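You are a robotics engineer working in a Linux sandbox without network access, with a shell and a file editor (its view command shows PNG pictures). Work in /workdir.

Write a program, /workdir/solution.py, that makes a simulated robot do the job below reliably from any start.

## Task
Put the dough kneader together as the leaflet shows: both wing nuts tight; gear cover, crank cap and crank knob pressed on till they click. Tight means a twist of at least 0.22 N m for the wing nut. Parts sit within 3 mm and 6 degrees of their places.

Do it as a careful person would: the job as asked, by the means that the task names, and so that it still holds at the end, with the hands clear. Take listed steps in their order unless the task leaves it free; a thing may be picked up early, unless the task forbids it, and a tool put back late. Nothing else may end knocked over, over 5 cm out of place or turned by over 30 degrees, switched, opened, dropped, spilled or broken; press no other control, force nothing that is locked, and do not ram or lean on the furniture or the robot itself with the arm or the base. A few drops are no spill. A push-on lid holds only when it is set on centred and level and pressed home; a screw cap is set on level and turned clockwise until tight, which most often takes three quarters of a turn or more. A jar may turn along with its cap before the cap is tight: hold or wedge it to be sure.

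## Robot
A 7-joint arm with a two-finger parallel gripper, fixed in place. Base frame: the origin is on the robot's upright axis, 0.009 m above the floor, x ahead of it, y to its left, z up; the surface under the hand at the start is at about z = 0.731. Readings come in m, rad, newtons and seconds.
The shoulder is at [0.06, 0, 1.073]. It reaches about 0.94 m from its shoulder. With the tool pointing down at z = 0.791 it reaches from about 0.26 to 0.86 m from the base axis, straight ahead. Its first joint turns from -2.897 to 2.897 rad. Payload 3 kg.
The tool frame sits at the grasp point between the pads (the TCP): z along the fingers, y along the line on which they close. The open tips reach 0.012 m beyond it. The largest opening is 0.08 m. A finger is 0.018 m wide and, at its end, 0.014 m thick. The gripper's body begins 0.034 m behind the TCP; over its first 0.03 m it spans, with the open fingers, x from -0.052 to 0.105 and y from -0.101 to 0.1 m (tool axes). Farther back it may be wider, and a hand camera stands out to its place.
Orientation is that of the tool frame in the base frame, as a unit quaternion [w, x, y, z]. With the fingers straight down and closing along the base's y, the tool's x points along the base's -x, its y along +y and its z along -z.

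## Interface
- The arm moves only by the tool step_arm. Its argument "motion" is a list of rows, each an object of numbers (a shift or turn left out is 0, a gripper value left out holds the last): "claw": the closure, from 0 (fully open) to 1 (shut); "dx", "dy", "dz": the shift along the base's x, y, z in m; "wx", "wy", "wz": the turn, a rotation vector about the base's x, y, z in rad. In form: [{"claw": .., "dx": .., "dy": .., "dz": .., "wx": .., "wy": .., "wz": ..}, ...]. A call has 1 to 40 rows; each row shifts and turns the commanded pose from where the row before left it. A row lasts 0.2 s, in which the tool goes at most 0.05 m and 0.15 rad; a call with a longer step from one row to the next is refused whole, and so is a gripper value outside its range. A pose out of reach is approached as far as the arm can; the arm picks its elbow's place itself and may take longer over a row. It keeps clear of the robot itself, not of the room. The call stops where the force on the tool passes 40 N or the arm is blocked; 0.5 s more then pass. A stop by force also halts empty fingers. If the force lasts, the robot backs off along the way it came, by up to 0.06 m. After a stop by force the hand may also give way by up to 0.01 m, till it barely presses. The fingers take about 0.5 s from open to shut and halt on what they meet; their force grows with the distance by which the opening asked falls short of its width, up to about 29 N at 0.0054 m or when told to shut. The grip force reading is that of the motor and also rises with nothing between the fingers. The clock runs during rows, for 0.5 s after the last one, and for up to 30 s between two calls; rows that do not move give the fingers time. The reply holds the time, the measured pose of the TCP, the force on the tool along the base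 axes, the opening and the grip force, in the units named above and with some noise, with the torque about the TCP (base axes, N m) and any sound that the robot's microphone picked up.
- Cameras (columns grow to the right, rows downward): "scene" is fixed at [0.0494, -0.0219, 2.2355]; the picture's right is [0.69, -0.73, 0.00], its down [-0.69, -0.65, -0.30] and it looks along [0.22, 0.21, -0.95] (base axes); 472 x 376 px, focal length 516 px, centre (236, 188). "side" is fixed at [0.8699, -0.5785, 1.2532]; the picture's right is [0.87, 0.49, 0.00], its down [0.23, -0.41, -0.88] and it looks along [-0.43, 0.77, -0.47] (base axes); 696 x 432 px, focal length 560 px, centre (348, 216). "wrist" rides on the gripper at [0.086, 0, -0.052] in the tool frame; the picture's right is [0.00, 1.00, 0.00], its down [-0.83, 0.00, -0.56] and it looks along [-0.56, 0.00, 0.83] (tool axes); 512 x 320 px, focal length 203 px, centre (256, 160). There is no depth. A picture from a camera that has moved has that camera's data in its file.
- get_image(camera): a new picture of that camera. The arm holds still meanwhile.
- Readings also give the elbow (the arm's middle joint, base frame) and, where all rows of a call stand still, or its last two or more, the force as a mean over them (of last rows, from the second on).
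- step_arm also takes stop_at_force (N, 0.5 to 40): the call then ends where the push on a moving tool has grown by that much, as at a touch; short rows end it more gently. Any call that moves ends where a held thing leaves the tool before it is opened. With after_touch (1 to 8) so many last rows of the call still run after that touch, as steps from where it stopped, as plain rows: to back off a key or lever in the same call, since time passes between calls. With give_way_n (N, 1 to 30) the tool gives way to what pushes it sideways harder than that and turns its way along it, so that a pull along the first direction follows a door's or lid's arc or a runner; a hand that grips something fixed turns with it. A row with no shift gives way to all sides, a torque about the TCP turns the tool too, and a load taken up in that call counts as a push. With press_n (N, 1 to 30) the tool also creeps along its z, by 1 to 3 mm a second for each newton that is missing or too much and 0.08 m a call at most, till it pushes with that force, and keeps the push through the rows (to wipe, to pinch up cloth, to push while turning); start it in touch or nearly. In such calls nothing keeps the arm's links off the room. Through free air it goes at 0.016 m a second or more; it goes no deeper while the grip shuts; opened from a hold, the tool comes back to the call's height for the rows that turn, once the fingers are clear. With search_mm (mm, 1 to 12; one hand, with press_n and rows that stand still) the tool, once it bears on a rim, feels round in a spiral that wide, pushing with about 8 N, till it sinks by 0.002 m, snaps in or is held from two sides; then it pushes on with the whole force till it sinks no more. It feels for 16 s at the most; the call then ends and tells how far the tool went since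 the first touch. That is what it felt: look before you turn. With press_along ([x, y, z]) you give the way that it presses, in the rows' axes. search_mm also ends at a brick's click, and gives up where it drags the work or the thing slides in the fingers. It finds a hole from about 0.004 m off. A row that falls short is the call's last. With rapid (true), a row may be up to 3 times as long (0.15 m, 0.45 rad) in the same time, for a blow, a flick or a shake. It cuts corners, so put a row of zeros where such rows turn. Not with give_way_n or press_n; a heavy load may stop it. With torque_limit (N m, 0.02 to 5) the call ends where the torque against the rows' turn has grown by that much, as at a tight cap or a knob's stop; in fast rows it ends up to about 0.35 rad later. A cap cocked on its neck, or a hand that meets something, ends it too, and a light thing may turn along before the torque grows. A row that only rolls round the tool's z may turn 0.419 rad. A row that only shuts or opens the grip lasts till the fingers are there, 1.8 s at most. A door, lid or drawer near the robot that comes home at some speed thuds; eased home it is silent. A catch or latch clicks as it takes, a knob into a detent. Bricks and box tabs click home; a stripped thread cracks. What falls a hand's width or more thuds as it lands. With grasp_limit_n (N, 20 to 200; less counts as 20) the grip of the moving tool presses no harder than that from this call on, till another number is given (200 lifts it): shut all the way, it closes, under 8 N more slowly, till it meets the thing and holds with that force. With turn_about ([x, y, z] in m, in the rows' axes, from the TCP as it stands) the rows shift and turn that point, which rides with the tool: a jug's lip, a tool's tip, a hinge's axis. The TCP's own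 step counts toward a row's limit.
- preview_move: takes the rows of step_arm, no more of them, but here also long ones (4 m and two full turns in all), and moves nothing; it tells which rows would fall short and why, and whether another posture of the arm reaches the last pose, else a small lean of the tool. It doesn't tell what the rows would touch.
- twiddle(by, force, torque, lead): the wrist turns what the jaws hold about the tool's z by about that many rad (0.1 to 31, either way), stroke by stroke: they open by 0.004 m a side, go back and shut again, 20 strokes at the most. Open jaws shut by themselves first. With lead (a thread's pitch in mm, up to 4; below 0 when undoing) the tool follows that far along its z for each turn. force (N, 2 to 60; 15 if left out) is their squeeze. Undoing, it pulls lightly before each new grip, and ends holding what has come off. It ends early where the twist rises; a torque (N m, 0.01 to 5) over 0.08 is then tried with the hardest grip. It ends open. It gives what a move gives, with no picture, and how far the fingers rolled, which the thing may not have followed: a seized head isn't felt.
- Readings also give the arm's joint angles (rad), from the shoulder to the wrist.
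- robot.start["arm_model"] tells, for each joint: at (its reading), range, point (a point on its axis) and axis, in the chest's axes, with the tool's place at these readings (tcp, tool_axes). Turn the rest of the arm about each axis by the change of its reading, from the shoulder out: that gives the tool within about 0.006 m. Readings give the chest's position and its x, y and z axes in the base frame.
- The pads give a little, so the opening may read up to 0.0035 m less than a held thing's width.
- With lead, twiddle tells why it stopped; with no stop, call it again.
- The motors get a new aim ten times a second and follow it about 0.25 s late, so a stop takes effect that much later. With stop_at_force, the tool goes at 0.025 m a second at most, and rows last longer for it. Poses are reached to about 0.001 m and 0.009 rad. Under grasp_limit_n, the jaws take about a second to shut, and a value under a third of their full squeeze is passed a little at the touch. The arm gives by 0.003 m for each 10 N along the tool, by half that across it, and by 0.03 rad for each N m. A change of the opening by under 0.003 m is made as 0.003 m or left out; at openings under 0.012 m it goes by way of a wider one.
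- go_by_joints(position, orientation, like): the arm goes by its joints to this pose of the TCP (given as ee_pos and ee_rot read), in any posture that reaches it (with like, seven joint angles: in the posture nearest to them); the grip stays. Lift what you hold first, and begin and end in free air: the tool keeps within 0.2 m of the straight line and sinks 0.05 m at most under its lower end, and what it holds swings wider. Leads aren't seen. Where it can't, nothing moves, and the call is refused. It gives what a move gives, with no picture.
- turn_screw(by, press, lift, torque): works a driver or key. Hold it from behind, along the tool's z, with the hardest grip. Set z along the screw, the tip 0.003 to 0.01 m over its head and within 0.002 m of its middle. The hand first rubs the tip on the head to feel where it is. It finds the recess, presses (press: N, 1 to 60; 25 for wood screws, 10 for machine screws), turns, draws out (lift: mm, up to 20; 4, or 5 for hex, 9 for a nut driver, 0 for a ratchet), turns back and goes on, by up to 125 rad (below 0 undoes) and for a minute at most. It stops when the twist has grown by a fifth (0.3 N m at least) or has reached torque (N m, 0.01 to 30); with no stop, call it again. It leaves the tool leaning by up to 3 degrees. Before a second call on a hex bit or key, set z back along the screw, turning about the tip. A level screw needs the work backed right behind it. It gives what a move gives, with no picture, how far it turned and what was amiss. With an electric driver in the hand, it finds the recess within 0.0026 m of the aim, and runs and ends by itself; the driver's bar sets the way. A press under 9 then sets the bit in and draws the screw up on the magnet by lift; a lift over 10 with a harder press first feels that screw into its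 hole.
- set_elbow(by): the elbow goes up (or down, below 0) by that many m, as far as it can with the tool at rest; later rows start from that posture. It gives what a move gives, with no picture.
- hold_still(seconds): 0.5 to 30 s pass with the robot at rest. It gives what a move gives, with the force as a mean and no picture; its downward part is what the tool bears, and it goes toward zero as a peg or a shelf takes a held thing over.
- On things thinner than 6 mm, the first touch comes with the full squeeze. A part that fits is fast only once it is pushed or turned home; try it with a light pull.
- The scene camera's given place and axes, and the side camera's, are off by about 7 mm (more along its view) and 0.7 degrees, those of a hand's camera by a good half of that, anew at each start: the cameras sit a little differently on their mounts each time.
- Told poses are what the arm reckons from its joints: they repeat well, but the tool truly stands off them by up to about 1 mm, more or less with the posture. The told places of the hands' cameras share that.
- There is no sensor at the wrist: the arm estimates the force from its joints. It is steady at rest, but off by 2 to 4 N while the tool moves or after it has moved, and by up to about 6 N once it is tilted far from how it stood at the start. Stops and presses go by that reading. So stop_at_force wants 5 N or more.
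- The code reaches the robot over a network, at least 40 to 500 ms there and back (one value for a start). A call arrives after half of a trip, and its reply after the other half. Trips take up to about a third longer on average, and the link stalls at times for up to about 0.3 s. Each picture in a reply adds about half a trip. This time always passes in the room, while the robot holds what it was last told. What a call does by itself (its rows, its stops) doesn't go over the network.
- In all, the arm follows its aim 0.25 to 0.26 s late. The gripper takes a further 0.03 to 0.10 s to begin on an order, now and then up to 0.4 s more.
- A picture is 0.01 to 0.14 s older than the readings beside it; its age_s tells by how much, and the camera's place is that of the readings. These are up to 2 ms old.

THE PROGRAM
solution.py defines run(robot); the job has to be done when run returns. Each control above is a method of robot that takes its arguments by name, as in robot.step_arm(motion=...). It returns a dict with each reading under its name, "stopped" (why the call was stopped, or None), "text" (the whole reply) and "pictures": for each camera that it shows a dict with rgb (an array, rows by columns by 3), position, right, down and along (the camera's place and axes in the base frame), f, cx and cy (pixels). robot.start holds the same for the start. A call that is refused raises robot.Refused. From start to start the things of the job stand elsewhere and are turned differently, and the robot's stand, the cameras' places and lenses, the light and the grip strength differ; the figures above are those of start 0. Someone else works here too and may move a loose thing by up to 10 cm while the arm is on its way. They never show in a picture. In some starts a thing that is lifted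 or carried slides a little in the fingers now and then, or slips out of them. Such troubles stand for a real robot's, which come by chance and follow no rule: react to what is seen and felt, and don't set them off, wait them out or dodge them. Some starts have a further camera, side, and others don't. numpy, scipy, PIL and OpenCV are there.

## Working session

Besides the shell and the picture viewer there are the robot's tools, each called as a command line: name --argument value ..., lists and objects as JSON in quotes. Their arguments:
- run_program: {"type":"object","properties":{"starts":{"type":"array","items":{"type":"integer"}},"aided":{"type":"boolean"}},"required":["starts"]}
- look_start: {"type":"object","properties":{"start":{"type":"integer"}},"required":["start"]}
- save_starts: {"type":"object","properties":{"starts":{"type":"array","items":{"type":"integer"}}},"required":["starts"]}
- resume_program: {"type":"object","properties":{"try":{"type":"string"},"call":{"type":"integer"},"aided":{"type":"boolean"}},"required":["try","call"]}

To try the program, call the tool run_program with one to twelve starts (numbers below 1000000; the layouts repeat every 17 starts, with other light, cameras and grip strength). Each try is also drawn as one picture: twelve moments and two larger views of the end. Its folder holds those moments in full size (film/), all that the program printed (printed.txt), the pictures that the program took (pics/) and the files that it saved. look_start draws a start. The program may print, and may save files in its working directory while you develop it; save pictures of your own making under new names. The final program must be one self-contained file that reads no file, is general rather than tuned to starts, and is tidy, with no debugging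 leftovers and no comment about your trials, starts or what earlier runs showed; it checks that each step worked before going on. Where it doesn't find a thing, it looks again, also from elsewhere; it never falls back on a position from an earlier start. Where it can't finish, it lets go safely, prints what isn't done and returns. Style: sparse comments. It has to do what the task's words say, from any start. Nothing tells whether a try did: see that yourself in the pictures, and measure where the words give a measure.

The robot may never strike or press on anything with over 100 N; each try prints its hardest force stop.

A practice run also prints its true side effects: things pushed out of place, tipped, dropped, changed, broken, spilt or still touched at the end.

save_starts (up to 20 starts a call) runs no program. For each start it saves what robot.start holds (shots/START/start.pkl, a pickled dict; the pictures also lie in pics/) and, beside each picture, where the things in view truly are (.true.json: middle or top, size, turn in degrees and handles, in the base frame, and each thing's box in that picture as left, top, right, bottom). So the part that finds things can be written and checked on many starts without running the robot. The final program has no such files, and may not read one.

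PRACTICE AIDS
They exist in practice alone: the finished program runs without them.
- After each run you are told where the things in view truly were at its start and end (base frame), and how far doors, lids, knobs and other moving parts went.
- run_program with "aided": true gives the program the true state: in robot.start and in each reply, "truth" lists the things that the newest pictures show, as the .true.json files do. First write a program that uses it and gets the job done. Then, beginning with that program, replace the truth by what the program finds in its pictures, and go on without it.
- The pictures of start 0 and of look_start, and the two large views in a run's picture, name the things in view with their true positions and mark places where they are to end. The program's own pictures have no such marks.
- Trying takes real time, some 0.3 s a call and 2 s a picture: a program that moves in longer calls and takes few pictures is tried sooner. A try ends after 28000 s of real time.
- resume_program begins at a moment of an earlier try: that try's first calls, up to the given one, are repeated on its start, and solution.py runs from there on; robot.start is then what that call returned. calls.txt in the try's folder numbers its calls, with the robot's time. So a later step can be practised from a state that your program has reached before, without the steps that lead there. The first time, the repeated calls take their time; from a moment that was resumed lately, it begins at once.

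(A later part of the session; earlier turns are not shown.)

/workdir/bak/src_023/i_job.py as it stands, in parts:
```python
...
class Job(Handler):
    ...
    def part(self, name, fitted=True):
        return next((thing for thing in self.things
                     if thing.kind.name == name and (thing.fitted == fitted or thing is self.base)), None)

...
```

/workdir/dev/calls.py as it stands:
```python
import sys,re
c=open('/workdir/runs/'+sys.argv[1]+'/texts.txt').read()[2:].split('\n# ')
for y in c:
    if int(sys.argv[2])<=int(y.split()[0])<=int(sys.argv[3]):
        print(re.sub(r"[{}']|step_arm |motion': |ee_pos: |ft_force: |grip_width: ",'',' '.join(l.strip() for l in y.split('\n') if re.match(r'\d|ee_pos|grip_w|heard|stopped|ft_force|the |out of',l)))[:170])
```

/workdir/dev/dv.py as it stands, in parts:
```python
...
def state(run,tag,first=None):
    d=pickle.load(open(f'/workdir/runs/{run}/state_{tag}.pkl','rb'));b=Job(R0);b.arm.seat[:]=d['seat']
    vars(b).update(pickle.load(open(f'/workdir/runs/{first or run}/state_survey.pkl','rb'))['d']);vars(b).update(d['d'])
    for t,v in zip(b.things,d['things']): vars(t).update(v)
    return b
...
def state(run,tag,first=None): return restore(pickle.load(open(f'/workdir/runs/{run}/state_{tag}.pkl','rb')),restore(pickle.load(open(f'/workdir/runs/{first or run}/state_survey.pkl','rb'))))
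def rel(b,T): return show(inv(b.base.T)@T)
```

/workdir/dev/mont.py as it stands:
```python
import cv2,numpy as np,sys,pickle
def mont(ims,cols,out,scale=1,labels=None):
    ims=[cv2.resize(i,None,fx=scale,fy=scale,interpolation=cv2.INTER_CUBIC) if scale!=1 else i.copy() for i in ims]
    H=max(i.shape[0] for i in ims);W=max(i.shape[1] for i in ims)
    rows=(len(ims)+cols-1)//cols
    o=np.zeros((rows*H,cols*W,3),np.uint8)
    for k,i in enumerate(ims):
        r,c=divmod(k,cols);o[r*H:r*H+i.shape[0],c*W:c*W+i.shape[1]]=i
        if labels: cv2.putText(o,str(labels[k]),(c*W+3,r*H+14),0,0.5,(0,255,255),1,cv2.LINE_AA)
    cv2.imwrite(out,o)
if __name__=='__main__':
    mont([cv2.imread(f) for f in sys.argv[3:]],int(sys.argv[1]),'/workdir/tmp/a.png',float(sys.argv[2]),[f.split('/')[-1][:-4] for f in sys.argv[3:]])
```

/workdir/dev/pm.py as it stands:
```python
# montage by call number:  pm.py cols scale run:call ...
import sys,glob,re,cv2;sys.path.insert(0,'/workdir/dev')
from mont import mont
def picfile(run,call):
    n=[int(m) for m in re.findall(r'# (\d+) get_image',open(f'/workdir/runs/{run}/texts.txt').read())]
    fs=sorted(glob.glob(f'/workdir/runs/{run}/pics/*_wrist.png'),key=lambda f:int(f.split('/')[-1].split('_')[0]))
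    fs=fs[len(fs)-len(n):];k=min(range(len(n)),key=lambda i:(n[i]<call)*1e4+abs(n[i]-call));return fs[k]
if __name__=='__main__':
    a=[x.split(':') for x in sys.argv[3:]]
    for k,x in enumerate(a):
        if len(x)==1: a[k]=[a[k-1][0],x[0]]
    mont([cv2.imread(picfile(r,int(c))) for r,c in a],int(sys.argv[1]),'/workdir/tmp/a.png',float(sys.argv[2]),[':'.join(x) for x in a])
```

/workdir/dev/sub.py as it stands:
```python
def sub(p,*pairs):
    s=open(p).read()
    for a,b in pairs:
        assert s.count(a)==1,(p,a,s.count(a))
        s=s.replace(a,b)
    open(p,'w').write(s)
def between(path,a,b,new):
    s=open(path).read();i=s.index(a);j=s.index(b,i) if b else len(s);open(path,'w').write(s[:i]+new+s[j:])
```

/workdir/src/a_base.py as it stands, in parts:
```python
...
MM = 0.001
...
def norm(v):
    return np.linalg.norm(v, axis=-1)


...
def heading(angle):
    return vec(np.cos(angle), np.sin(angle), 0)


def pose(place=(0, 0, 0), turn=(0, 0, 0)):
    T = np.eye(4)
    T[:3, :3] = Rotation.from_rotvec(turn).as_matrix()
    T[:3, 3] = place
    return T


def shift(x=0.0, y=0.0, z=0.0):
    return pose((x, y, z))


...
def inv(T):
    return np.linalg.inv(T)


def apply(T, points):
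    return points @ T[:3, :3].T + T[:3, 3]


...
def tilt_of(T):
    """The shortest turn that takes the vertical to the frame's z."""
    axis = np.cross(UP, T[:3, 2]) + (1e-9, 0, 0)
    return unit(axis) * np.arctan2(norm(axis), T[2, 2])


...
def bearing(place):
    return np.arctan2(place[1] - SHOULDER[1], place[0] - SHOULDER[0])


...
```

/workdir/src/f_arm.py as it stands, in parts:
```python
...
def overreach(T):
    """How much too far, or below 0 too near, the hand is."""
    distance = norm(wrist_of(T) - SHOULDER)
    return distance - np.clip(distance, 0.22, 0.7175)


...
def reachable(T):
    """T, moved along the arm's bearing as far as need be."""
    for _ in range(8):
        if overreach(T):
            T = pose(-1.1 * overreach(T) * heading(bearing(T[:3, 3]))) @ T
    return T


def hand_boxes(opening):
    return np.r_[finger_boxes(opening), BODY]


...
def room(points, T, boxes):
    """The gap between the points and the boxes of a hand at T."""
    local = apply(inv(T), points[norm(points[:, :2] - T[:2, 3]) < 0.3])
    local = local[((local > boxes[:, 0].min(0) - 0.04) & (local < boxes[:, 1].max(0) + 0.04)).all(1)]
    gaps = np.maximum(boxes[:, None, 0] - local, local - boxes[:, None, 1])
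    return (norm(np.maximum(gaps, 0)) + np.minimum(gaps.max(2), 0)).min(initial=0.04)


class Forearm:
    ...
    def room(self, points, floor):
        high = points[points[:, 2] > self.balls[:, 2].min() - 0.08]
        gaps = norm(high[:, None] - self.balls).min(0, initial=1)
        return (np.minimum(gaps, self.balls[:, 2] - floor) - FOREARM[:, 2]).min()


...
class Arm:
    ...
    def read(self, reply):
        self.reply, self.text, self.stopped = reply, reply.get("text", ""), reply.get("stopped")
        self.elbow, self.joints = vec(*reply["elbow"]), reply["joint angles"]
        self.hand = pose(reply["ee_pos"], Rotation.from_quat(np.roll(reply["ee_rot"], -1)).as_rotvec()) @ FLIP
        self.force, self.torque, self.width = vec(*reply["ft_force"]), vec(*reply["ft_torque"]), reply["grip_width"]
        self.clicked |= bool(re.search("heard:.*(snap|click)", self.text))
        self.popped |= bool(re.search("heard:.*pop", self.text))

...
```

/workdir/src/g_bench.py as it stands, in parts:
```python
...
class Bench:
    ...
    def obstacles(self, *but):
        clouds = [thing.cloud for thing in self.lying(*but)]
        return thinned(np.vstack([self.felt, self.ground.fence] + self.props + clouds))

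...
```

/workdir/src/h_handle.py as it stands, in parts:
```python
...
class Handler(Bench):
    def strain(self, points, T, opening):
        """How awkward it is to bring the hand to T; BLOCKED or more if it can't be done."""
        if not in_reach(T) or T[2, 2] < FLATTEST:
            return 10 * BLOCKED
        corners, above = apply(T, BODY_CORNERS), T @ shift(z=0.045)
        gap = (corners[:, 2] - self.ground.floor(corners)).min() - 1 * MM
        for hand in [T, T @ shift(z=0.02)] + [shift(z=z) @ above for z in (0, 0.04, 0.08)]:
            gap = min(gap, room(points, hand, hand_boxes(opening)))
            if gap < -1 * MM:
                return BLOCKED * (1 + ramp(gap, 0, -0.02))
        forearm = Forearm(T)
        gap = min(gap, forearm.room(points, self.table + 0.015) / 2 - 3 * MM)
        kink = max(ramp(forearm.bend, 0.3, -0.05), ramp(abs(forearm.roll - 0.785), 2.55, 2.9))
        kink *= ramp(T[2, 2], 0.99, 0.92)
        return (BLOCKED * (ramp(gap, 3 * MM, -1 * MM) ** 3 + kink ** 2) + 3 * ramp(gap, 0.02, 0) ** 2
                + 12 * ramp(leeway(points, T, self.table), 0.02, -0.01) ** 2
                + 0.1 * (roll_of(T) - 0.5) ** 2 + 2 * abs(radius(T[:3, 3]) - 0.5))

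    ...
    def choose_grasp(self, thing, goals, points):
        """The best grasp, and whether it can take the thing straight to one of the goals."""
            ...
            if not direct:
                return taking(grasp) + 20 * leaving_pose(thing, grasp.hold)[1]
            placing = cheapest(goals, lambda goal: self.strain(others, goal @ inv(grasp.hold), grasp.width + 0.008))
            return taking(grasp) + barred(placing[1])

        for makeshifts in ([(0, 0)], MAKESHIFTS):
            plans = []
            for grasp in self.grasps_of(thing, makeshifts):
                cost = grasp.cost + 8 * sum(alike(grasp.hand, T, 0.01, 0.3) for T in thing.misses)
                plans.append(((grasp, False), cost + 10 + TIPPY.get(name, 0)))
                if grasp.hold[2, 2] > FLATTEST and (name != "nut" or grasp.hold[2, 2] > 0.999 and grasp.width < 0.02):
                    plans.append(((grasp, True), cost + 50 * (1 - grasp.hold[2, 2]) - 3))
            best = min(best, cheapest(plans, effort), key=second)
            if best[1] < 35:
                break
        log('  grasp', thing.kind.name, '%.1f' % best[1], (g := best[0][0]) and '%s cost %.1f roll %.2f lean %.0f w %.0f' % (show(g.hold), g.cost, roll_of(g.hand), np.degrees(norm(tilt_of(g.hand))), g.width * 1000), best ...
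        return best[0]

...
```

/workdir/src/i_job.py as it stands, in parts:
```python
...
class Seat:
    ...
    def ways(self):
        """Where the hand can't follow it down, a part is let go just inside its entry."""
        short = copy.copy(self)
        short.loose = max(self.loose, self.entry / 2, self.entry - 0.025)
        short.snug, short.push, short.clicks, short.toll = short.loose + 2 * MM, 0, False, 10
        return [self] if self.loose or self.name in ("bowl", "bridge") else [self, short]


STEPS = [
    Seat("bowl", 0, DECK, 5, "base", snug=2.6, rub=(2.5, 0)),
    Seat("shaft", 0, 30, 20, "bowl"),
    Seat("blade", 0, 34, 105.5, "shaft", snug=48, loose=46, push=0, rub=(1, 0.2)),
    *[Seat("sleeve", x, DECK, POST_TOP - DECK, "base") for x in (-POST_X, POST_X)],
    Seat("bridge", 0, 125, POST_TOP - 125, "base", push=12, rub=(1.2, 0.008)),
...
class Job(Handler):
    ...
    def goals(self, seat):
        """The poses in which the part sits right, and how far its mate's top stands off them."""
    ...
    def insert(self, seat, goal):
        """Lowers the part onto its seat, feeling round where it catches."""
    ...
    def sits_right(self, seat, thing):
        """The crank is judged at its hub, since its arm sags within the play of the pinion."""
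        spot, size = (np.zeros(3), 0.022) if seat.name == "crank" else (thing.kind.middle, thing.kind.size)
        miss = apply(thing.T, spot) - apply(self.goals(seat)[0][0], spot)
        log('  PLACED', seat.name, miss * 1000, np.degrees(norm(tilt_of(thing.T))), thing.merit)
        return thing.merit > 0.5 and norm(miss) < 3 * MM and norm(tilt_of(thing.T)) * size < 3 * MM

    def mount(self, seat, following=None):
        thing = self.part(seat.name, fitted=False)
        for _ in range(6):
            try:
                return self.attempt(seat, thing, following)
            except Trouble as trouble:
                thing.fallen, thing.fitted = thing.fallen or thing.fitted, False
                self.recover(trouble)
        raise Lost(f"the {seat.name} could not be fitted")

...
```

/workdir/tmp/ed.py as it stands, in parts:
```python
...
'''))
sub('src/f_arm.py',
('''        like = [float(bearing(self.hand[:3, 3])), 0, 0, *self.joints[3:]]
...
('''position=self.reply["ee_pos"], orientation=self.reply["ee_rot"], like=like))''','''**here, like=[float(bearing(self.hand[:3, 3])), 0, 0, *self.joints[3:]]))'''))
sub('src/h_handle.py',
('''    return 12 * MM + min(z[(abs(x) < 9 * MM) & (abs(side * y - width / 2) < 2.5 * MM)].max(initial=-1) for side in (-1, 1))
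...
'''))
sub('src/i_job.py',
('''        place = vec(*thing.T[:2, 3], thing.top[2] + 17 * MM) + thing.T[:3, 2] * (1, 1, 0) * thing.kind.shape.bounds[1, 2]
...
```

View /workdir/runs/034_start75/film.png

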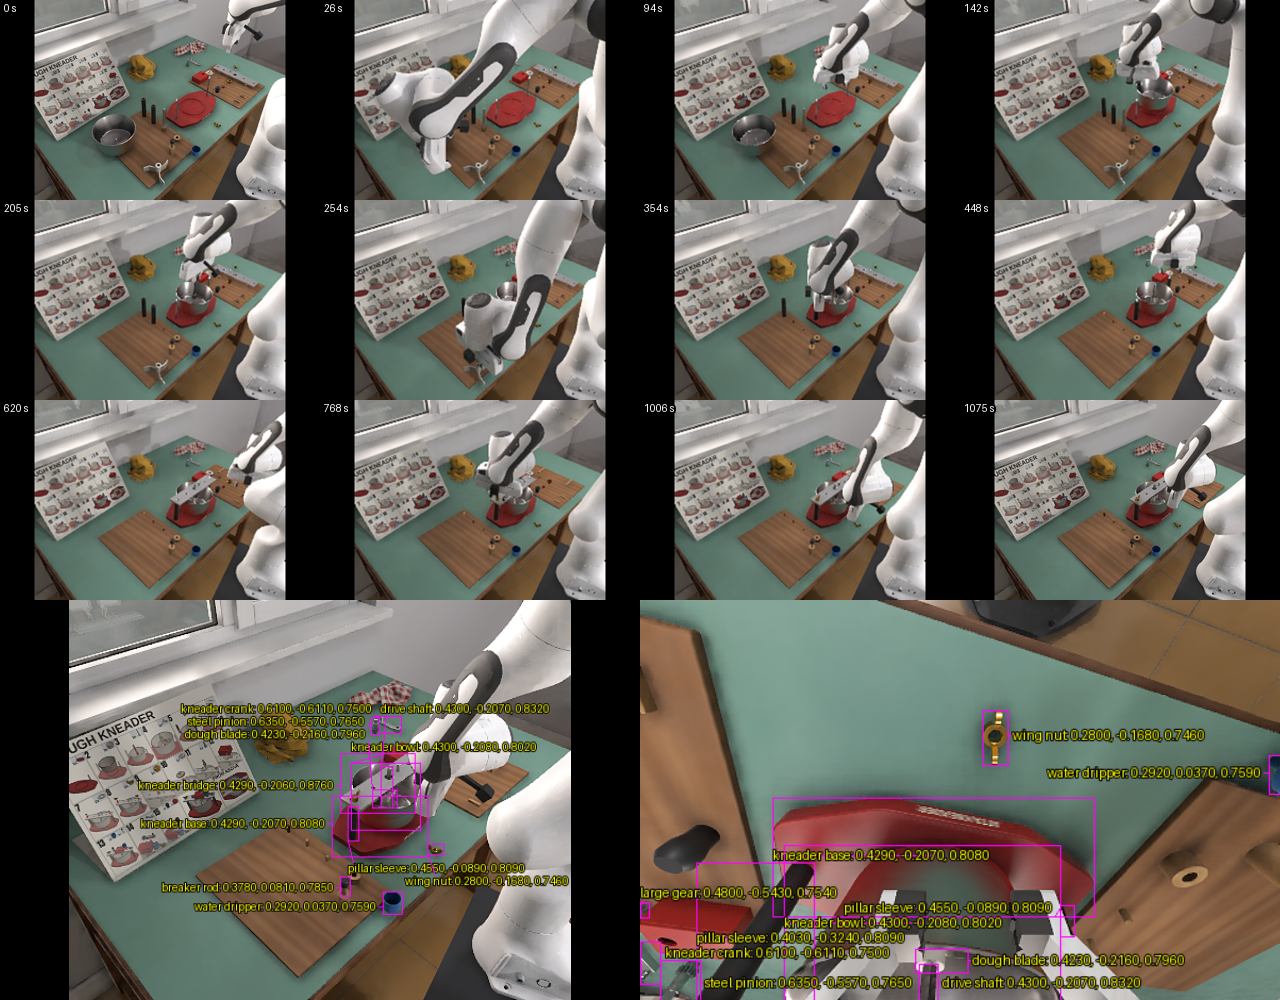

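```bash
cd /workdir; awk '/STEP 5 bridge/{f=1} /STEP 6/{f=0} f' runs/034_start68/log.txt | cut -c1-150; grep -B7 "fingers missed" runs/034_start68/log.txt runs/034_start76/log.txt -h | cut -c1-150; grep -B7 "in the way" runs/034_start71/log.txt | cut -c1-150
```

```text
STEP 5 bridge None
  review base [ 0.11 -0.07  0.36] yaw 0.1 tilt [ 0. -0.] 0.72
  closeup bridge [-0.92  0.37 -1.68] yaw -0.3 tilt [ 0. -0.] 0.99
  grasp bridge 0.4 [ 0.  0. -8.] yaw 0.0 tilt [0. 0.] cost 0.0 roll 0.72 lean 0 w 58 True
  in place bridge [-0.29 -0.22  0.18] yaw 0.1 tilt [ 0. -0.] 1.17
  closed 10.0 0.0578 [-0.7  0.2 -1.3] [ 0.28  0.05 -0.33] yaw -0.0 tilt [0.2 0.1]
   track [-0.02  0.13  0.56] yaw 0.1 tilt [0.1 0. ] [0.83 0.83 0.83 0.17 0.83 0.83] 0.0578
   track [-0.05  0.22  0.5 ] yaw 0.1 tilt [0.  0.4] [0.81 0.81 0.81 0.17 0.81 0.81] 0.0578
  in place base [0. 0. 0.] yaw -0.0 tilt [0. 0.] 0.00
   track [-0.05  0.18  0.55] yaw 0.1 tilt [0.  0.4] [0.84 0.84 0.84 0.14 0.84 0.84] 0.0578
  settled [ 0.03  0.12 21.11] yaw -0.1 tilt [-0.2 -0. ] [0. 0. 0.]
  lower 0 [ 0.01  0.57 -0.49] yaw 0.1 tilt [-0.   0.1] [ 0.2 -1.4 -3.3] stopped in row 14: the force on the tool
   track [-0.07  0.12  0.62] yaw 0.1 tilt [0.2 0.5] [0.85 0.85 0.85 0.1  0.85 0.85] 0.0578
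  press 12 [ 0.32  0.8  -0.52] yaw 0.2 tilt [0.6 0.3] [-3.3 -3.7  9.1] 
  review base [ 0.22  0.31 -0.12] yaw -0.1 tilt [0. 0.] 0.65
  review bridge [ -0.84   0.27 125.  ] yaw 0.0 tilt [0. 0.]
  review bridge [ -0.89   0.17 125.02] yaw 0.0 tilt [1.3 0. ] 0.94
  PLACED bridge [-0.63  0.62  0.01] 1.3477757728333297 0.9399869804899915
TROUBLE the bridge does not sit right 
  review base [ 0.01 -0.13  0.22] yaw 0.1 tilt [0. 0.] 0.64
  closeup bridge [-0.09 -0.06  0.12] yaw 0.0 tilt [-0.  0.] 0.93
  rescan bridge [ -0.83   0.41 124.58] yaw -0.1 tilt [ 0. -0.] 0.95 [0.93 0.95 0.83 0.4  0.38 0.83 0.83]
  grasp bridge 1.4 [  0.   0. -13.] yaw -180.0 tilt [ 0. -0.] cost 3.0 roll 1.68 lean 0 w 58 True
  in place bridge [ 0.23 -0.09  0.12] yaw -0.1 tilt [ 0. -0.] 1.02
  closed 7.0 0.0575 [-0.7 -1.  -0.5] [0.05 0.22 0.16] yaw 0.2 tilt [-0.   0.1]
   track [-0.05 -0.01  0.09] yaw -0.1 tilt [-0.2  0. ] [0.79 0.79 0.79 0.38 0.79 0.79] 0.0575
   track [-0.01 -0.    0.14] yaw -0.1 tilt [-0.2  0.1] [0.79 0.79 0.79 0.38 0.79 0.79] 0.0575
  in place base [-0.  0.  0.] yaw -0.0 tilt [0. 0.] 0.00
   track [-0.02  0.01  0.19] yaw -0.1 tilt [-0.3  0.1] [0.8  0.79 0.8  0.37 0.8  0.8 ] 0.0575
  settled [-0.1  -0.11 20.36] yaw -0.1 tilt [-0.1  0. ] [0. 0. 0.]
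  lower 0 [ 0.34  0.18 -0.34] yaw -0.1 tilt [-0.  -0.1] [-0.2 -0.3 -2.4] stopped in row 14: the force on the tool
   track [-0.06 -0.03  0.19] yaw -0.2 tilt [-0.2  0.1] [0.81 0.81 0.81 0.49 0.81 0.81] 0.0575
  press 12 [ 0.13  0.52 -0.44] yaw -0.1 tilt [ 0.  -0.2] [-3.1 -2.   8.9] 
  review base [-0.15 -0.14 -0.25] yaw -0.1 tilt [0. 0.] 0.64
  review bridge [ -0.48   0.17 125.  ] yaw 0.1 tilt [0. 0.]
  review bridge [ -0.47   0.2  124.87] yaw 0.1 tilt [1.4 0. ] 0.94
  PLACED bridge [-0.33  0.33 -0.13] 1.389538334934174 0.9374683908052636
TROUBLE the bridge does not sit right 
  review base [0.11 0.08 0.16] yaw -0.1 tilt [0. 0.] 0.64
  closeup bridge [ 0.2   0.06 -0.06] yaw 0.1 tilt [-0.  0.] 0.93
  rescan bridge [ -0.39   0.18 124.65] yaw 0.2 tilt [1.4 0. ] 0.93 [0.93 0.92 0.84 0.39 0.36 0.84 0.84]
  grasp bridge 2.2 [ -0.     0.03 -13.45] yaw -180.0 tilt [0. 0.] cost 3.9 roll 1.68 lean 1 w 58 True
  in place bridge [0.2  0.2  0.14] yaw -0.1 tilt [ 0. -0.] 1.03
  closed 6.5 0.0575 [-0.1  2.2 -1.4] [0.07 0.13 0.22] yaw -0.1 tilt [-0.1 -0.1]
   track [-0.02 -0.05 -0.04] yaw 0.0 tilt [0.4 0.2] [0.76 0.77 0.76 0.35 0.76 0.76] 0.0575
   track [-0.01 -0.06 -0.07] yaw 0.0 tilt [0.4 0.2] [0.79 0.78 0.79 0.35 0.79 0.79] 0.0575
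  in place base [ 0. -0.  0.] yaw -0.0 tilt [0. 0.] 0.00
   track [ 0.02 -0.1  -0.06] yaw 0.0 tilt [0.4 0.2] [0.81 0.8  0.81 0.6  0.81 0.81] 0.0575
  settled [-0.29  0.11 20.79] yaw -0.3 tilt [ 0. -0.] [0. 0. 0.]
  lower 0 [-0.26  0.41 -0.11] yaw -0.2 tilt [ 0.1 -0.1] [ 0.  -0.2  2.1] 
   track [ 0.   -0.06  0.01] yaw 0.0 tilt [0.3 0.2] [0.8  0.8  0.81 0.48 0.81 0.81] 0.0575
  press 12 [-0.34  0.09 -0.25] yaw 0.2 tilt [ 0.4 -0. ] [-2.3 -2.9  9.3] 
  review base [-0.03  0.03  0.01] yaw 0.1 tilt [0. 0.] 0.65
  review bridge [ -0.28  -0.38 125.  ] yaw 0.2 tilt [0. 0.]
  review bridge [ -0.27  -0.32 124.87] yaw 0.2 tilt [1.2 0. ] 0.93
  PLACED bridge [-0.54 -0.16 -0.13] 1.2276925016256888 0.9326270023967901
== state 5 call 449 pic 158 t 933.4 cpu 183 MB 266 09:57:03
  grasp nut 27.9 [  1.93   0.01 -20.2 ] yaw -71.1 tilt [ 0. -8.] cost 17.6 roll 1.80 lean 3 w 36 False
  closeup nut [-0.49 -0.38 -0.53] yaw 0.5 tilt [0.1 0. ] 0.99
  rescan nut [ 311.64 -199.34    1.87] yaw 68.6 tilt [16.2 -0.4] 0.99 [0.99 0.98 0.36 0.59 0.55 0.51 0.56 0.58 0.46]
  grasp nut 38.7 [  1.78   0.09 -21.99] yaw -71.1 tilt [ 0. -8.] cost 28.4 roll 1.81 lean 5 w 36 False
  grasp nut 38.8 [  1.78   0.09 -21.99] yaw -71.1 tilt [ 0. -8.] cost 28.4 roll 1.81 lean 5 w 36 False
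  in place nut [-0.42 -0.02 -0.01] yaw 0.2 tilt [ 0. -0.] 1.19
  closed 1.7 0.0149 [ 0.7 -0.8  4.2] [-0.83 -1.26 -4.67] yaw -0.1 tilt [-0.3  0.2]
TROUBLE the fingers missed the part 
--
  grasp nut 37.3 [ -0.04  -0.16 -22.38] yaw 108.9 tilt [0. 0.] cost 24.9 roll -1.00 lean 4 w 36 False
  closeup nut [-0.57  0.73 -1.3 ] yaw -0.2 tilt [-0.  0.] 1.08
  rescan nut [ 269.72 -187.97    1.13] yaw 102.9 tilt [15.2 -2.7] 1.08 [1.08 1.08 0.51 0.51 0.51 0.49 0.51 0.53 0.49]
  grasp nut 49.3 [ -0.01  -0.37 -24.35] yaw 108.9 tilt [ 0. -0.] cost 36.7 roll -1.00 lean 5 w 36 False
  grasp nut 49.2 [ -0.01  -0.37 -24.35] yaw 108.9 tilt [ 0. -0.] cost 36.7 roll -1.00 lean 5 w 36 False
  in place nut [-0.01 -0.75  0.  ] yaw 0.0 tilt [ 0. -0.] 1.35
  closed 0.2 0.0139 [0.3 0.1 8.6] [ 0.34  0.45 -6.2 ] yaw -0.1 tilt [ 0.4 -0. ]
TROUBLE the fingers missed the part 
== state 10 call 700 pic 211 t 1356.5 cpu 103 MB 263 10:05:14
STEP 11 gear None
  closeup gear [-0.28 -0.25 -0.02] yaw -0.0 tilt [ 0. -0.] 1.23
   keyed [  2.96 -13.41 -29.77  13.86  -2.5  -18.86  24.77   8.41  -7.95 -24.32  19.32] [0.83 0.85 0.85 0.85]
  grasp gear -1.4 [  0.    0.  -21.5] yaw 30.0 tilt [ 0. -0.] cost 0.0 roll 0.08 lean 0 w 22 True
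  in place gear [ 0.05 -0.19  0.04] yaw 0.0 tilt [ 0. -0.] 1.40
  blocked [-0.18  0.38  6.54] yaw -0.2 tilt [-0.4  0.1] stopped in row 8: the force on the tool changed by as much as was asked; the commanded pose no
TROUBLE something is in the way of the fingers 
```

```bash
cd /workdir; for s in 73 74 79; do echo == $s; grep -B4 -A2 "slipped out" runs/034_start$s/log.txt | cut -c1-150; done
```

```text
== 73
  in place shaft [ 0.09  0.17 -0.01] yaw -0.0 tilt [ 0. -0.] 1.26
  closed 10.0 0.01 [-0.3 -2.   2.3] [ 0.33  0.18 -0.06] yaw -0.1 tilt [-0.1 -0.2]
   track [-0.   -0.14 -0.  ] yaw 0.5 tilt [ 0.1 -0. ] [0.76 0.76 0.76 0.69 0.71 0.66] 0.01
   SOUND 119 heard: thud
TROUBLE the part slipped out of the fingers heard: thud | stopped in row 5: the held thing left the tool; the commanded pose is now the measured one
  review base [ 0.01 -0.01  0.46] yaw -0.0 tilt [ 0. -0.] 0.77
  review bowl [ 0.38  2.95 20.62] yaw -5.3 tilt [1.7 0.5] 0.95
--
  in place bush [ 0.48 -0.06 -0.15] yaw 0.0 tilt [0. 0.] 1.13
  closed 10.0 0.025 [-1.4 -2.1  1.8] [-0.04 -0.76  0.24] yaw 0.0 tilt [ 0.1 -0. ]
   track [ 0.31 -0.09  0.62] yaw 0.0 tilt [0.  0.7] [0.78 0.78 0.78 0.28 0.77 0.78] 0.025
   SOUND 728 heard: thud
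TROUBLE the part slipped out of the fingers heard: thud | stopped in row 5: the held thing left the tool; the commanded pose is now the measured one
  review base [0.14 0.08 0.18] yaw 0.1 tilt [ 0. -0.] 0.84
  review bridge [ -0.07  -0.03 124.81] yaw -0.0 tilt [ 0. -0.]
--
  in place knob [ 0.11 -0.8  -0.06] yaw 0.0 tilt [ 0. -0.] 1.20
  closed 10.0 0.025 [-0.1 -3.1  1.4] [-0.   -0.24  0.41] yaw -0.1 tilt [-0.2 -0.1]
   track [-0.15 -0.07 -0.74] yaw -0.0 tilt [-0.   0.9] [0.84 0.84 0.84 0.39 0.84 0.4 ] 0.025
   SOUND 1019 heard: thud
TROUBLE the part slipped out of the fingers heard: thud | stopped in row 6: the held thing left the tool; the commanded pose is now the measured one
  review base [ 0.04 -0.07 -0.2 ] yaw 0.0 tilt [0. 0.] 0.90
  review bridge [ -0.4    0.08 124.81] yaw 0.3 tilt [0. 0.]
== 74
  in place bush [-0.19  0.16 -0.22] yaw -0.0 tilt [ 0. -0.] 1.20
  closed 10.0 0.0252 [ 0.7 -1.2 -0.3] [ 0.37 -0.12  0.26] yaw -0.1 tilt [ 0. -0.]
   track [ 0.37  0.11 -0.19] yaw -0.0 tilt [-0.2 -0.2] [0.89 0.89 0.89 0.28 0.89 0.89] 0.0252
   SOUND 667 heard: thud
TROUBLE the part slipped out of the fingers heard: thud | stopped in row 5: the held thing left the tool; the commanded pose is now the measured one
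  review base [0.12 0.32 0.01] yaw 0.0 tilt [ 0. -0.] 0.90
  review bridge [  0.14   0.01 124.76] yaw 0.0 tilt [ 0. -0.]
--
  grasp crank -1.2 [  0.   -0.  -14.5] yaw -180.0 tilt [0. 0.] cost 0.0 roll 0.70 lean 0 w 22 True
  in place crank [ 0.1  -0.38 -0.03] yaw 0.1 tilt [0. 0.] 1.18
  closed 10.0 0.0211 [0.7 0.  1.2] [ 0.04 -0.35 -0.1 ] yaw -0.1 tilt [-0.4 -0. ]
   track [ 0.07 -0.26 -0.38] yaw -1.3 tilt [-0.2 -1.3] [0.71 0.71 0.71 0.61 0.71 0.66] 0.0211
TROUBLE the part slipped out of the fingers stopped in row 4: the held thing left the tool; the commanded pose is now the measured one
  review base [-0.3  -0.06 -0.02] yaw 0.0 tilt [0. 0.] 0.89
  review bridge [ -0.01   0.42 124.76] yaw 0.0 tilt [ 0. -0.]
== 79
  closeup bush [ 0.05 -0.24 -0.9 ] yaw 8.0 tilt [ 0. -0.] 0.97
  grasp bush -0.6 [ -0.   0. -21.] yaw 82.9 tilt [0. 0.] cost 0.0 roll 0.04 lean 0 w 26 True
  in place bush [ 0.1  -0.33 -0.07] yaw 0.0 tilt [0. 0.] 1.10
  closed 10.0 0.0248 [-0.4  1.2  0. ] [-0.22  0.23 -0.33] yaw -0.1 tilt [-0.1  0.1]
TROUBLE the part slipped out of the fingers stopped in row 9: the held thing left the tool; the commanded pose is now the measured one
  review base [ 0.05 -0.19 -0.06] yaw -0.0 tilt [ 0. -0.] 0.88
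  review bridge [ -0.38   0.03 124.66] yaw -0.1 tilt [0.4 0. ]
```

```bash
cd /workdir; awk '/STEP 11 gear/{f=1} /STEP 12/{f=0} f' runs/034_start71/log.txt | cut -c1-150; head -22 runs/034_start71/log.txt | cut -c1-100; python3 dev/calls.py 034_start71 705 716 | cut -c1-150;  python3 dev/pm.py 2 1.2 034_start71:702 704 706 709
```

```text
STEP 11 gear None
  closeup gear [-0.28 -0.25 -0.02] yaw -0.0 tilt [ 0. -0.] 1.23
   keyed [  2.96 -13.41 -29.77  13.86  -2.5  -18.86  24.77   8.41  -7.95 -24.32  19.32] [0.83 0.85 0.85 0.85]
  grasp gear -1.4 [  0.    0.  -21.5] yaw 30.0 tilt [ 0. -0.] cost 0.0 roll 0.08 lean 0 w 22 True
  in place gear [ 0.05 -0.19  0.04] yaw 0.0 tilt [ 0. -0.] 1.40
  blocked [-0.18  0.38  6.54] yaw -0.2 tilt [-0.4  0.1] stopped in row 8: the force on the tool changed by as much as was asked; the commanded pose no
TROUBLE something is in the way of the fingers 
  review base [-0.08 -0.01 -0.06] yaw 0.0 tilt [ 0. -0.] 0.90
  review bridge [ -0.17  -0.26 124.59] yaw 0.1 tilt [0. 0.]
  review shaft [ 0.25  0.9  30.78] yaw 59.3 tilt [0. 0.] 0.69
  closeup gear [ 0.14 -0.22 -0.05] yaw 0.0 tilt [ 0. -0.] 1.21
   keyed [ -4.64 -21.01  22.63   6.27 -10.1  -26.46  17.17   0.81 -15.55  28.08  11.72] [0.85 0.86 0.84 0.85]
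  grasp gear -1.2 [ -0.    0.  -21.5] yaw 45.0 tilt [0. 0.] cost 0.0 roll 1.81 lean 0 w 22 True
  in place gear [ 0.21 -0.02  0.07] yaw 0.1 tilt [ 0. -0.] 1.39
  closed 10.0 0.0204 [-0.6 -1.5  0.3] [ 0.17 -0.01 -0.31] yaw -0.1 tilt [-0.   0.1]
   track [-0.06  0.02  0.43] yaw 0.3 tilt [0. 2.] [0.66 0.66 0.66 0.31 0.66 0.66] 0.0204
   track [ 0.14 -0.26  0.39] yaw -0.1 tilt [-0.1  2.2] [0.68 0.68 0.68 0.42 0.68 0.68] 0.0204
  in place bridge [0.01 0.16 0.23] yaw 0.1 tilt [ 0. -0.] 1.09
   track [ 0.07 -0.24  0.43] yaw -0.1 tilt [-0.1  2.2] [0.67 0.67 0.67 0.42 0.67 0.67] 0.0204
  settled [-0.34 -1.3  22.06] yaw 0.0 tilt [ 0.4 -0.2] [1.14 0.47 0.  ]
  lower 0 [-0.03 -0.84  3.56] yaw 0.0 tilt [0. 0.] [-0.1  0.8  1.4] stopped in row 13: the force on the tool
  rub [ 0.11 -1.23  0.76] yaw 0.0 tilt [-0.1 -0.1] [-0.2 -1.1  5.7] 
   track [ 0.08 -0.14  0.63] yaw -0.3 tilt [0.1 3.6] [0.62 0.62 0.62 0.38 0.62 0.62] 0.0204
  press 8 [ 0.05 -0.66  0.98] yaw 0.3 tilt [1.1 0.8] [-1.7 -3.1  9.4] 
  review base [ 0.37 -0.21 -0.09] yaw -0.0 tilt [ 0. -0.] 0.89
  review bridge [ -0.3   -0.2  124.59] yaw 0.1 tilt [ 0. -0.]
  review gear [ -0.93   1.24 141.58] yaw 179.9 tilt [0. 0.] 1.16
  PLACED gear [0.64 1.42 0.58] 5.73231374221537e-08 1.1616468581383141
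== state 11 call 756 pic 229 t 1464.9 cpu 108 MB 263 10:07:14
base [439.47 461.37 742.08] yaw 132.0 tilt [ 0. -0.] 0.8625962307227548
bridge [391.97 -15.63  19.87] yaw 87.8 tilt [ 0. -0.] 1.02
bowl [-341.18   80.06    7.42] yaw 54.1 tilt [1.  0.6] 0.94
cover [350.77 217.56  -1.14] yaw 89.7 tilt [ 0. -0.] 1.05
sleeve [-199.04  129.83    7.12] yaw 49.1 tilt [0. 0.] 1.01
sleeve [-201.32   64.81    6.99] yaw 42.7 tilt [0. 0.] 1.00
dripper [-136.01 -149.89    0.29] yaw 30.5 tilt [ 0. -0.] 1.02
blade [-406.8   -85.16    7.79] yaw 153.1 tilt [0. 0.] 0.96
crank [   9.07 -145.89    0.54] yaw 9.6 tilt [ 0. -0.] 1.09
gear [293.25  53.5    7.59] yaw 41.3 tilt [0. 0.] 1.12
knob [201.58 -18.37   9.51] yaw 42.5 tilt [0. 0.] 1.09
bush [321.68 -23.03   7.44] yaw 57.5 tilt [ 0. -0.] 1.04
cap [261.74 -20.73   8.23] yaw 58.1 tilt [0. 0.] 1.12
nut [189.71  63.23   6.97] yaw -151.4 tilt [0. 0.] 0.97
nut [ -48.98 -138.77    0.12] yaw 106.3 tilt [0. 0.] 1.02
rod [-272.36 -107.54    7.81] yaw 46.0 tilt [0. 0.] 0.92
shaft [-203.83   -0.11    7.79] yaw 57.4 tilt [ 0. -0.] 0.90
pinion [ 340.43 -187.59   -0.42] yaw 49.0 tilt [0. 0.] 0.85
washer [ 257.24 -140.83   15.57] yaw 39.1 tilt [ 0. -0.] 1.13
washer [ 202.28 -138.68   15.83] yaw 52.7 tilt [ 0. -0.] 1.01
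  closeup base [-0.04 -0.22 -0.31] yaw -0.0 tilt [0. 0.] 1.02
  closeup pinion [-0.28 -0.23  0.32] yaw -0.4 tilt [ 0. -0.] 0.99
705 14, rapid: True [0.6758, 0.2811, 0.8164] [-0.2, -0.8, -0.5] 0.0799
706 get_image camera: wrist
707 set_elbow by: 0.3 [0.676, 0.2807, 0.8166] [-0.5, -2.4, -0.7] 0.0799 out of reach, approached as far as the arm can: row 1
708 14, rapid: True [0.6755, 0.2819, 0.7934] [0.1, 1.1, -0.8] 0.0362
709 get_image camera: wrist
710 9, stop_at_force: 12 [0.675, 0.2812, 0.7767] [-1.4, 0.4, -0.8] 0.0362 stopped in row 8: the force on the tool changed by as much as was asked; the
711 3 [0.675, 0.2809, 0.7938] [-0.2, -1.9, -0.3] 0.0362
712 17, rapid: True [0.4386, 0.4628, 0.939] [0.9, -0.9, -0.9] 0.0799
713 get_image camera: wrist
714 15, rapid: True [0.4388, 0.4626, 0.9391] [-1.1, -1.6, -1.2] 0.0799
715 get_image camera: wrist
716 15, rapid: True [0.4389, 0.4629, 0.9387] [-0.3, 1.8, -0.4] 0.0799
```

View /workdir/tmp/a.png

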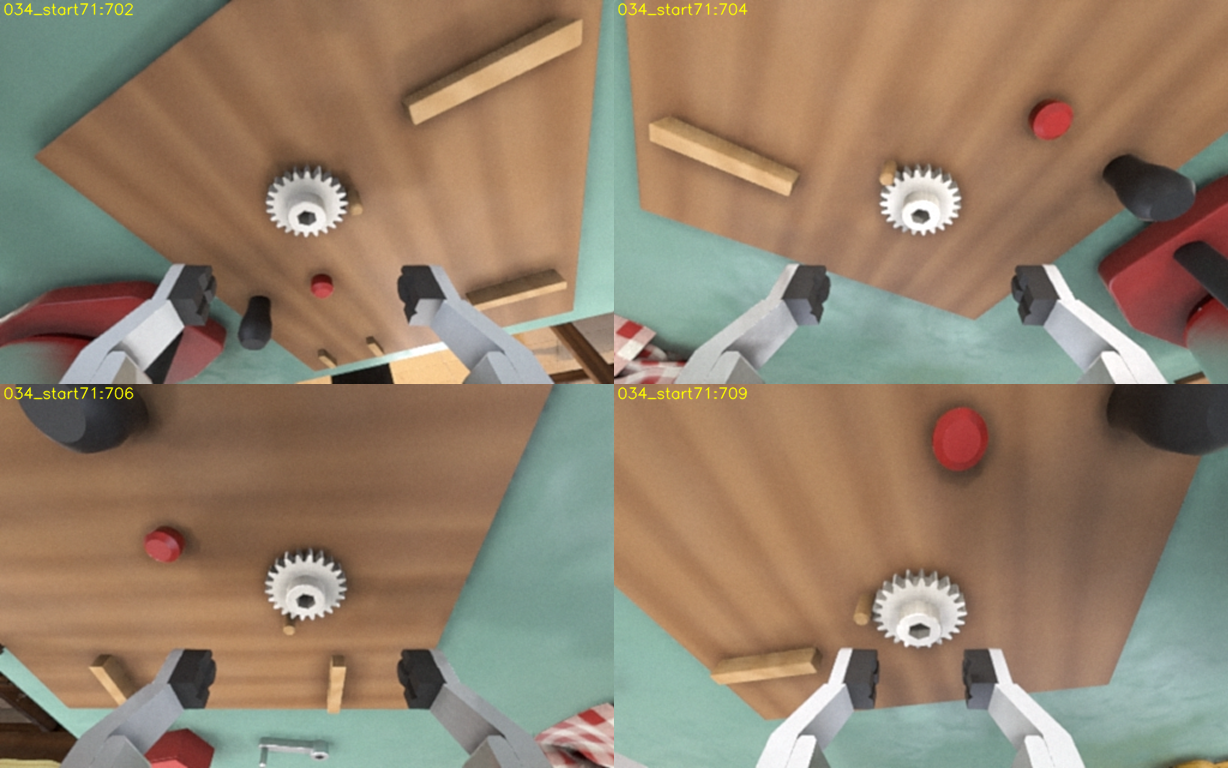

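```bash
cd /workdir; python3 - <<'E'
import sys;sys.path.insert(0,'dev')
from sub import sub
sub('src/f_arm.py',("""        if overreach(T):
            T = pose(-1.1 * overreach(T) * heading(bearing(T[:3, 3]))) @ T
""","""        excess = overreach(T)
        if not excess:
            break
        T = pose(-1.1 * excess * heading(bearing(T[:3, 3]))) @ T
"""))
sub('src/h_handle.py',("room(points, hand, hand_boxes(opening)))","room(points, reachable(hand), hand_boxes(opening)))"),
("for T in thing.misses)\n                plans","for T in thing.misses) ** 2\n                plans"))
sub('src/i_job.py',("""        spot, size = (np.zeros(3), 0.022) if seat.name == "crank" else (thing.kind.middle, thing.kind.size)
        miss = apply(thing.T, spot) - apply(self.goals(seat)[0][0], spot)
""","""        spot, cloud = thing.kind.middle, thing.kind.shape.cloud
        if seat.name == "crank":
            spot, cloud = np.zeros(3), cloud[norm(cloud) < 0.022]
        miss = apply(thing.T, spot) - apply(self.goals(seat)[0][0], spot)
        cant = norm(np.cross(tilt_of(inv(thing.T)), cloud - spot)).max()
"""),("and norm(miss) < 3 * MM and norm(tilt_of(thing.T)) * size < 3 * MM","and max(norm(miss), cant) < 3 * MM"),
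("""        for _ in range(6):
            try:
                return self.attempt""","""        for _ in range(8):
            try:
                return self.attempt"""))
E
cat tmp/g7.py; cat > tmp/h2.py <<'E'
exec(open('/workdir/dev/dv.py').read())
b=state('034_start75',8);t=b.part('nut',False);print(rel(b,t.T));s=STEPS[9]
b.choose_grasp(t,[(shift(z=w.loose)@g,w.toll) for w in s.ways() for g in b.goals(s)[0]],b.obstacles(t))
E
python3 tmp/h2.py
```

```text
exec(open('/workdir/dev/dv.py').read())
L=[];log=lambda *a:L.append(re.sub(' +',' ',' '.join(map(str,a))))
RUNS=dict(zip([0,1,2,3,4,5,6,7,8,9,10,13],['026_start%d'%k for k in (17,18,19,20,21,22,23,24,25,26,27,30)]));RUNS.update({k:'025_start%d'%k for k in (11,12,14,15,16)})
def fresh(st):
    b=state(RUNS[st],'survey');g=b.ground;g.inland=depth_in(g.mess<8) if not g.inland.any() else g.inland;b.props=[];b.note_props();b.travel=b.arm.line=b.arm.follow=lambda *a,**k:0;return b
def down(b,t,g,points,say=True):
    b.held,b.hold=t,g.hold;b.arm.hand=g.hand;b.arm.width=g.width;X=b.free_spot(points);b.held=None;t.set_downs+=1
    if say: print('    ',L[-2][7:],'|',L[-1][:90])
    r=max(t.kind.rests[t.kind.name in('dripper','rod'):],key=lambda r:-abs(norm(tilt_of(r))-norm(tilt_of(X))))
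    t.T=standing(X[:3,3],yaw_of(X),unit(tilt_of(X))*norm(tilt_of(r)));t.T=b.grounded(t);return X
def goals_of(b,s): return [(shift(z=w.loose)@g,w.toll) for w in s.ways() for g in b.goals(s)[0]]
if __name__=='__main__':
  for st in eval(sys.argv[1]):
    b=fresh(st);print('##',st);t0=time.time()
    to_come=[apply(b.nominal(s),SHAPES[s.name].cloud) for s in STEPS]
    for t in b.things:
        points=thinned(np.vstack([b.obstacles(t)]+to_come))
        order=[s.name for s in STEPS]+['base'];then=thinned(np.vstack([b.obstacles(t,*[o for o in b.things[1:] if o.kind.name in order[:order.index(t.kind.name)]])]+to_come[:order.index(t.kind.name)]))
        for _ in range(4):
            if t.kind.name in ("base","bowl",*TIPPY) or b.handy(t,then): break
            g,_=b.choose_grasp(t,[],b.obstacles(t))
            if g is None:
                try: b.drag(t);print(t.kind.name,L[-1]);continue
                except Trouble as e: print('   NO GRASP',e,rel(b,t.T));break
            down(b,t,g,points)
    for s in STEPS:
        t=b.part(s.name,False)
        for _ in range(3):
            g,d=b.choose_grasp(t,goals_of(b,s),b.obstacles(t))
            if g is None:
                try: b.drag(t);print(t.kind.name,L[-1]);continue
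                except Trouble as e: print('   NO GRASP at step',e,rel(b,t.T));break
            if d:
                if float(L[-1].split()[2])>11: print('   dear',L[-1])
                break
            print('  via');down(b,t,g,b.obstacles(t))
        t.T,t.fitted=b.goals(s)[0][0],True
    print('  %.0fs'%(time.time()-t0),flush=True)
[  -6.04 -153.54    0.04] yaw 104.1 tilt 0.0
  grasp nut 21.5 [  5.84   0.   -13.94] yaw 0.0 tilt 8.0 cost 6.8 roll 0.70 lean 8 w 16 False
```

```bash
cd /workdir; (timeout 570 python3 tmp/g7.py "range(0,9)" > tmp/o1.txt &  timeout 570 python3 tmp/g7.py "range(9,17)" > tmp/o2.txt; wait); cat tmp/o1.txt tmp/o2.txt | cut -c1-150
```

```text
## 0
     nut 32.5 [ 1.88 0.04 -20.94] yaw -71.1 tilt 8.0 cost 22.1 roll 1.81 lean 4 w 36 False |  spot [ 532.34 -139.41 -0.11] yaw 15.1 tilt 0.0 1.4 hand 
     nut 47.4 [10.56 -0.03 -0.11] yaw 90.0 tilt 131.0 cost 7.6 roll 2.55 lean 1 w 36 False |  spot [ 92.38 222.36 9.3 ] yaw -104.9 tilt 90.9 4.2 hand 
     nut 17.1 [ 6.94 -0. -13.3 ] yaw 90.0 tilt 61.8 cost 2.6 roll 1.54 lean 30 w 36 False |  spot [ 75.12 197.29 7.22] yaw -134.9 tilt 10.2 3.5 hand l
  53s
## 1
     nut 10.6 [ 0. 0. -14.] yaw -180.0 tilt 0.0 cost 0.0 roll -0.96 lean 0 w 16 False |  spot [ 556.01 -139.64 0.32] yaw -122.4 tilt 0.0 2.0 hand lean
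  45s
## 2
     nut 14.6 [ 0. 0. -21.69] yaw 90.0 tilt 0.0 cost 4.4 roll 0.92 lean 0 w 36 False |  spot [532. -92. -0.] yaw 100.4 tilt 0.0 1.6 hand lean 0
     nut 10.8 [ -0. 0. -14.29] yaw 0.0 tilt 0.0 cost 0.6 roll 1.43 lean 0 w 16 False |  spot [-548. -92. -0.] yaw -169.6 tilt 0.0 2.6 hand lean 0
     pinion 13.2 [ -7.25 0. -32.05] yaw -45.0 tilt 15.0 cost 2.6 roll 0.56 lean 15 w 15 False |  spot [ 52. 220. -0.] yaw 100.4 tilt 0.0 2.4 hand lean
  64s
## 3
     cover 15.4 [-17.51 0. -22.65] yaw -0.0 tilt 22.0 cost 3.3 roll 0.31 lean 22 w 58 False |  spot [ 535.37 -126.47 -0. ] yaw 107.8 tilt 0.0 2.6 hand
     crank 10.2 [ 0. 0. -14.5] yaw -180.0 tilt 0.0 cost 0.0 roll 1.57 lean 0 w 22 False |  spot [538.75 59.28 -0. ] yaw -102.2 tilt 0.0 5.6 hand lean 
     nut 11.7 [ -0. 0. -20.] yaw -90.0 tilt 0.0 cost 1.0 roll 1.56 lean 0 w 36 False |  spot [100. 172. -0.] yaw 17.8 tilt 0.0 5.8 hand lean 0
  53s
## 4
     cap 10.2 [ -0. 0. -14.] yaw 3.3 tilt 0.0 cost 0.0 roll -0.18 lean 0 w 18 False |  spot [507.96 -67.32 0.26] yaw 59.5 tilt 0.0 1.4 hand lean 0
  41s
## 5
     gear 15.8 [-10.57 -0. -21.28] yaw -45.0 tilt 22.0 cost 5.0 roll 0.25 lean 22 w 22 False |  spot [531.74 -91.51 0.49] yaw 31.8 tilt 0.0 1.7 hand l
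  47s
## 6
     crank 10.2 [ -0. 0. -14.5] yaw -180.0 tilt 0.0 cost 0.0 roll -0.78 lean 0 w 22 False |  spot [558.8 -84.07 0. ] yaw -95.0 tilt 0.0 4.0 hand lean 
     gear 18.2 [ 12.57 -0. -20.62] yaw -180.0 tilt 30.0 cost 6.4 roll 3.04 lean 30 w 22 False |  spot [100.03 172.06 0. ] yaw 175.0 tilt 0.0 6.6 hand 
  47s
## 7
  36s
## 8
     gear 15.7 [-10.57 -0. -21.28] yaw -60.0 tilt 22.0 cost 5.0 roll 0.49 lean 22 w 22 False |  spot [ 531.92 -115.66 0.11] yaw 39.5 tilt 0.0 1.7 hand
     nut 37.3 [ -0.05 -0.18 -22.37] yaw 108.9 tilt 0.0 cost 24.8 roll -1.00 lean 5 w 36 False |  spot [531.85 52.34 0.11] yaw -151.6 tilt 0.0 1.9 hand
  49s
## 9
     gear 19.6 [ 13.76 0. -20.01] yaw 165.0 tilt 35.0 cost 7.2 roll 3.02 lean 35 w 22 False |  spot [555.75 -20.23 0. ] yaw -75.2 tilt 0.0 3.2 hand le
     nut 11.1 [ 0. -0. -20.] yaw 90.0 tilt 0.0 cost 1.0 roll -0.60 lean 0 w 36 False |  spot [ 75.85 172.03 0. ] yaw -165.2 tilt 0.0 7.2 hand lean 0
  48s
## 10
     gear 14.3 [ -8.76 0. -21.52] yaw -60.0 tilt 15.0 cost 3.6 roll 0.55 lean 15 w 22 False |  spot [532.01 -91.55 0.33] yaw 42.3 tilt 0.0 1.8 hand le
     nut 10.4 [ 0. 0. -14.] yaw -0.0 tilt 0.0 cost 0.0 roll 1.71 lean 0 w 16 False |  spot [-44.12 196.2 0.33] yaw 132.3 tilt 0.0 2.4 hand lean 0
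     nut 13.9 [ 0. 0. -21.37] yaw -90.0 tilt 0.0 cost 3.7 roll 1.26 lean 0 w 36 False |  spot [-548.03 -20.02 0.33] yaw 162.3 tilt 0.0 4.2 hand lean 0
  56s
## 11
     crank 11.1 [ 0. 0. -14.5] yaw -180.0 tilt 0.0 cost 0.0 roll -0.65 lean 0 w 22 False |  spot [550.92 -66.19 -0. ] yaw -126.2 tilt 0.0 1.9 hand lea
  46s
## 12
     cover 23.7 [ 33.85 -0. -41.38] yaw 180.0 tilt 22.0 cost 11.3 roll 0.78 lean 22 w 58 False |  spot [ 530.17 -104.77 0.44] yaw -80.3 tilt 0.0 3.3 h
  50s
## 13
cover  drag [ 1.86 -11.06 50.33] yaw 91.8 tilt 41.7 [-22.35 -33.17 0. ] 208.2 roll 0.25 0.061907281632416655
cover  drag [11.72 -3.32 51.02] yaw 107.8 tilt 41.8 [-22.35 -33.17 0. ] 157.7 roll 0.52 0.09836830206911418
     nut 11.5 [ -0. 0. -20.] yaw -90.0 tilt 0.0 cost 1.0 roll 1.94 lean 0 w 36 False |  spot [-524. -92. -0.] yaw 93.5 tilt 0.0 2.1 hand lean 0
     nut 51.6 [19.48 -0. 0.99] yaw -108.9 tilt 120.0 cost 10.0 roll -1.16 lean 30 w 36 False |  spot [527.58 -85.33 8.11] yaw 14.6 tilt 91.3 4.7 hand 
     nut 25.8 [ 6.99 0. -13.22] yaw -108.9 tilt 61.8 cost 11.2 roll 1.40 lean 30 w 36 False |  spot [530.73 -91.37 7.34] yaw 44.6 tilt 10.2 3.3 hand l
     pinion 27.0 [-24.66 -0. -42.22] yaw -30.0 tilt 35.0 cost 15.7 roll -0.05 lean 37 w 10 False |  spot [ 580. -140. -0.] yaw 93.5 tilt 0.0 10.3 hand
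  via
     nut 12.2 [ -0. 0. -20.] yaw 90.0 tilt 0.0 cost 1.0 roll -1.56 lean 0 w 36 False |  spot [508. -68. -0.] yaw -176.5 tilt 0.0 1.5 hand lean 0
  61s
## 14
     nut 11.3 [ 0. 0. -14.] yaw 0.0 tilt 0.0 cost 0.0 roll 1.43 lean 0 w 16 False |  spot [532.06 -91.21 0.12] yaw 60.0 tilt 0.0 1.4 hand lean 0
  46s
## 15
     crank 14.2 [ 4.92 0. -14.26] yaw 0.0 tilt 15.0 cost 2.6 roll 0.51 lean 15 w 22 False |  spot [517.52 -72.28 0.39] yaw 63.2 tilt 0.0 2.3 hand lean
     nut 12.9 [ 0.87 0. -14.22] yaw -180.0 tilt 8.0 cost 2.4 roll -0.10 lean 8 w 16 False |  spot [-524.06 -115.87 0.39] yaw 33.2 tilt 0.0 1.6 hand le
  42s
## 16
     nut 11.4 [ 0. -0. -20.] yaw 90.0 tilt 0.0 cost 1.0 roll 0.21 lean 0 w 36 False |  spot [ 4. 220. 0.] yaw 149.5 tilt 0.0 1.8 hand lean 0
  48s
```

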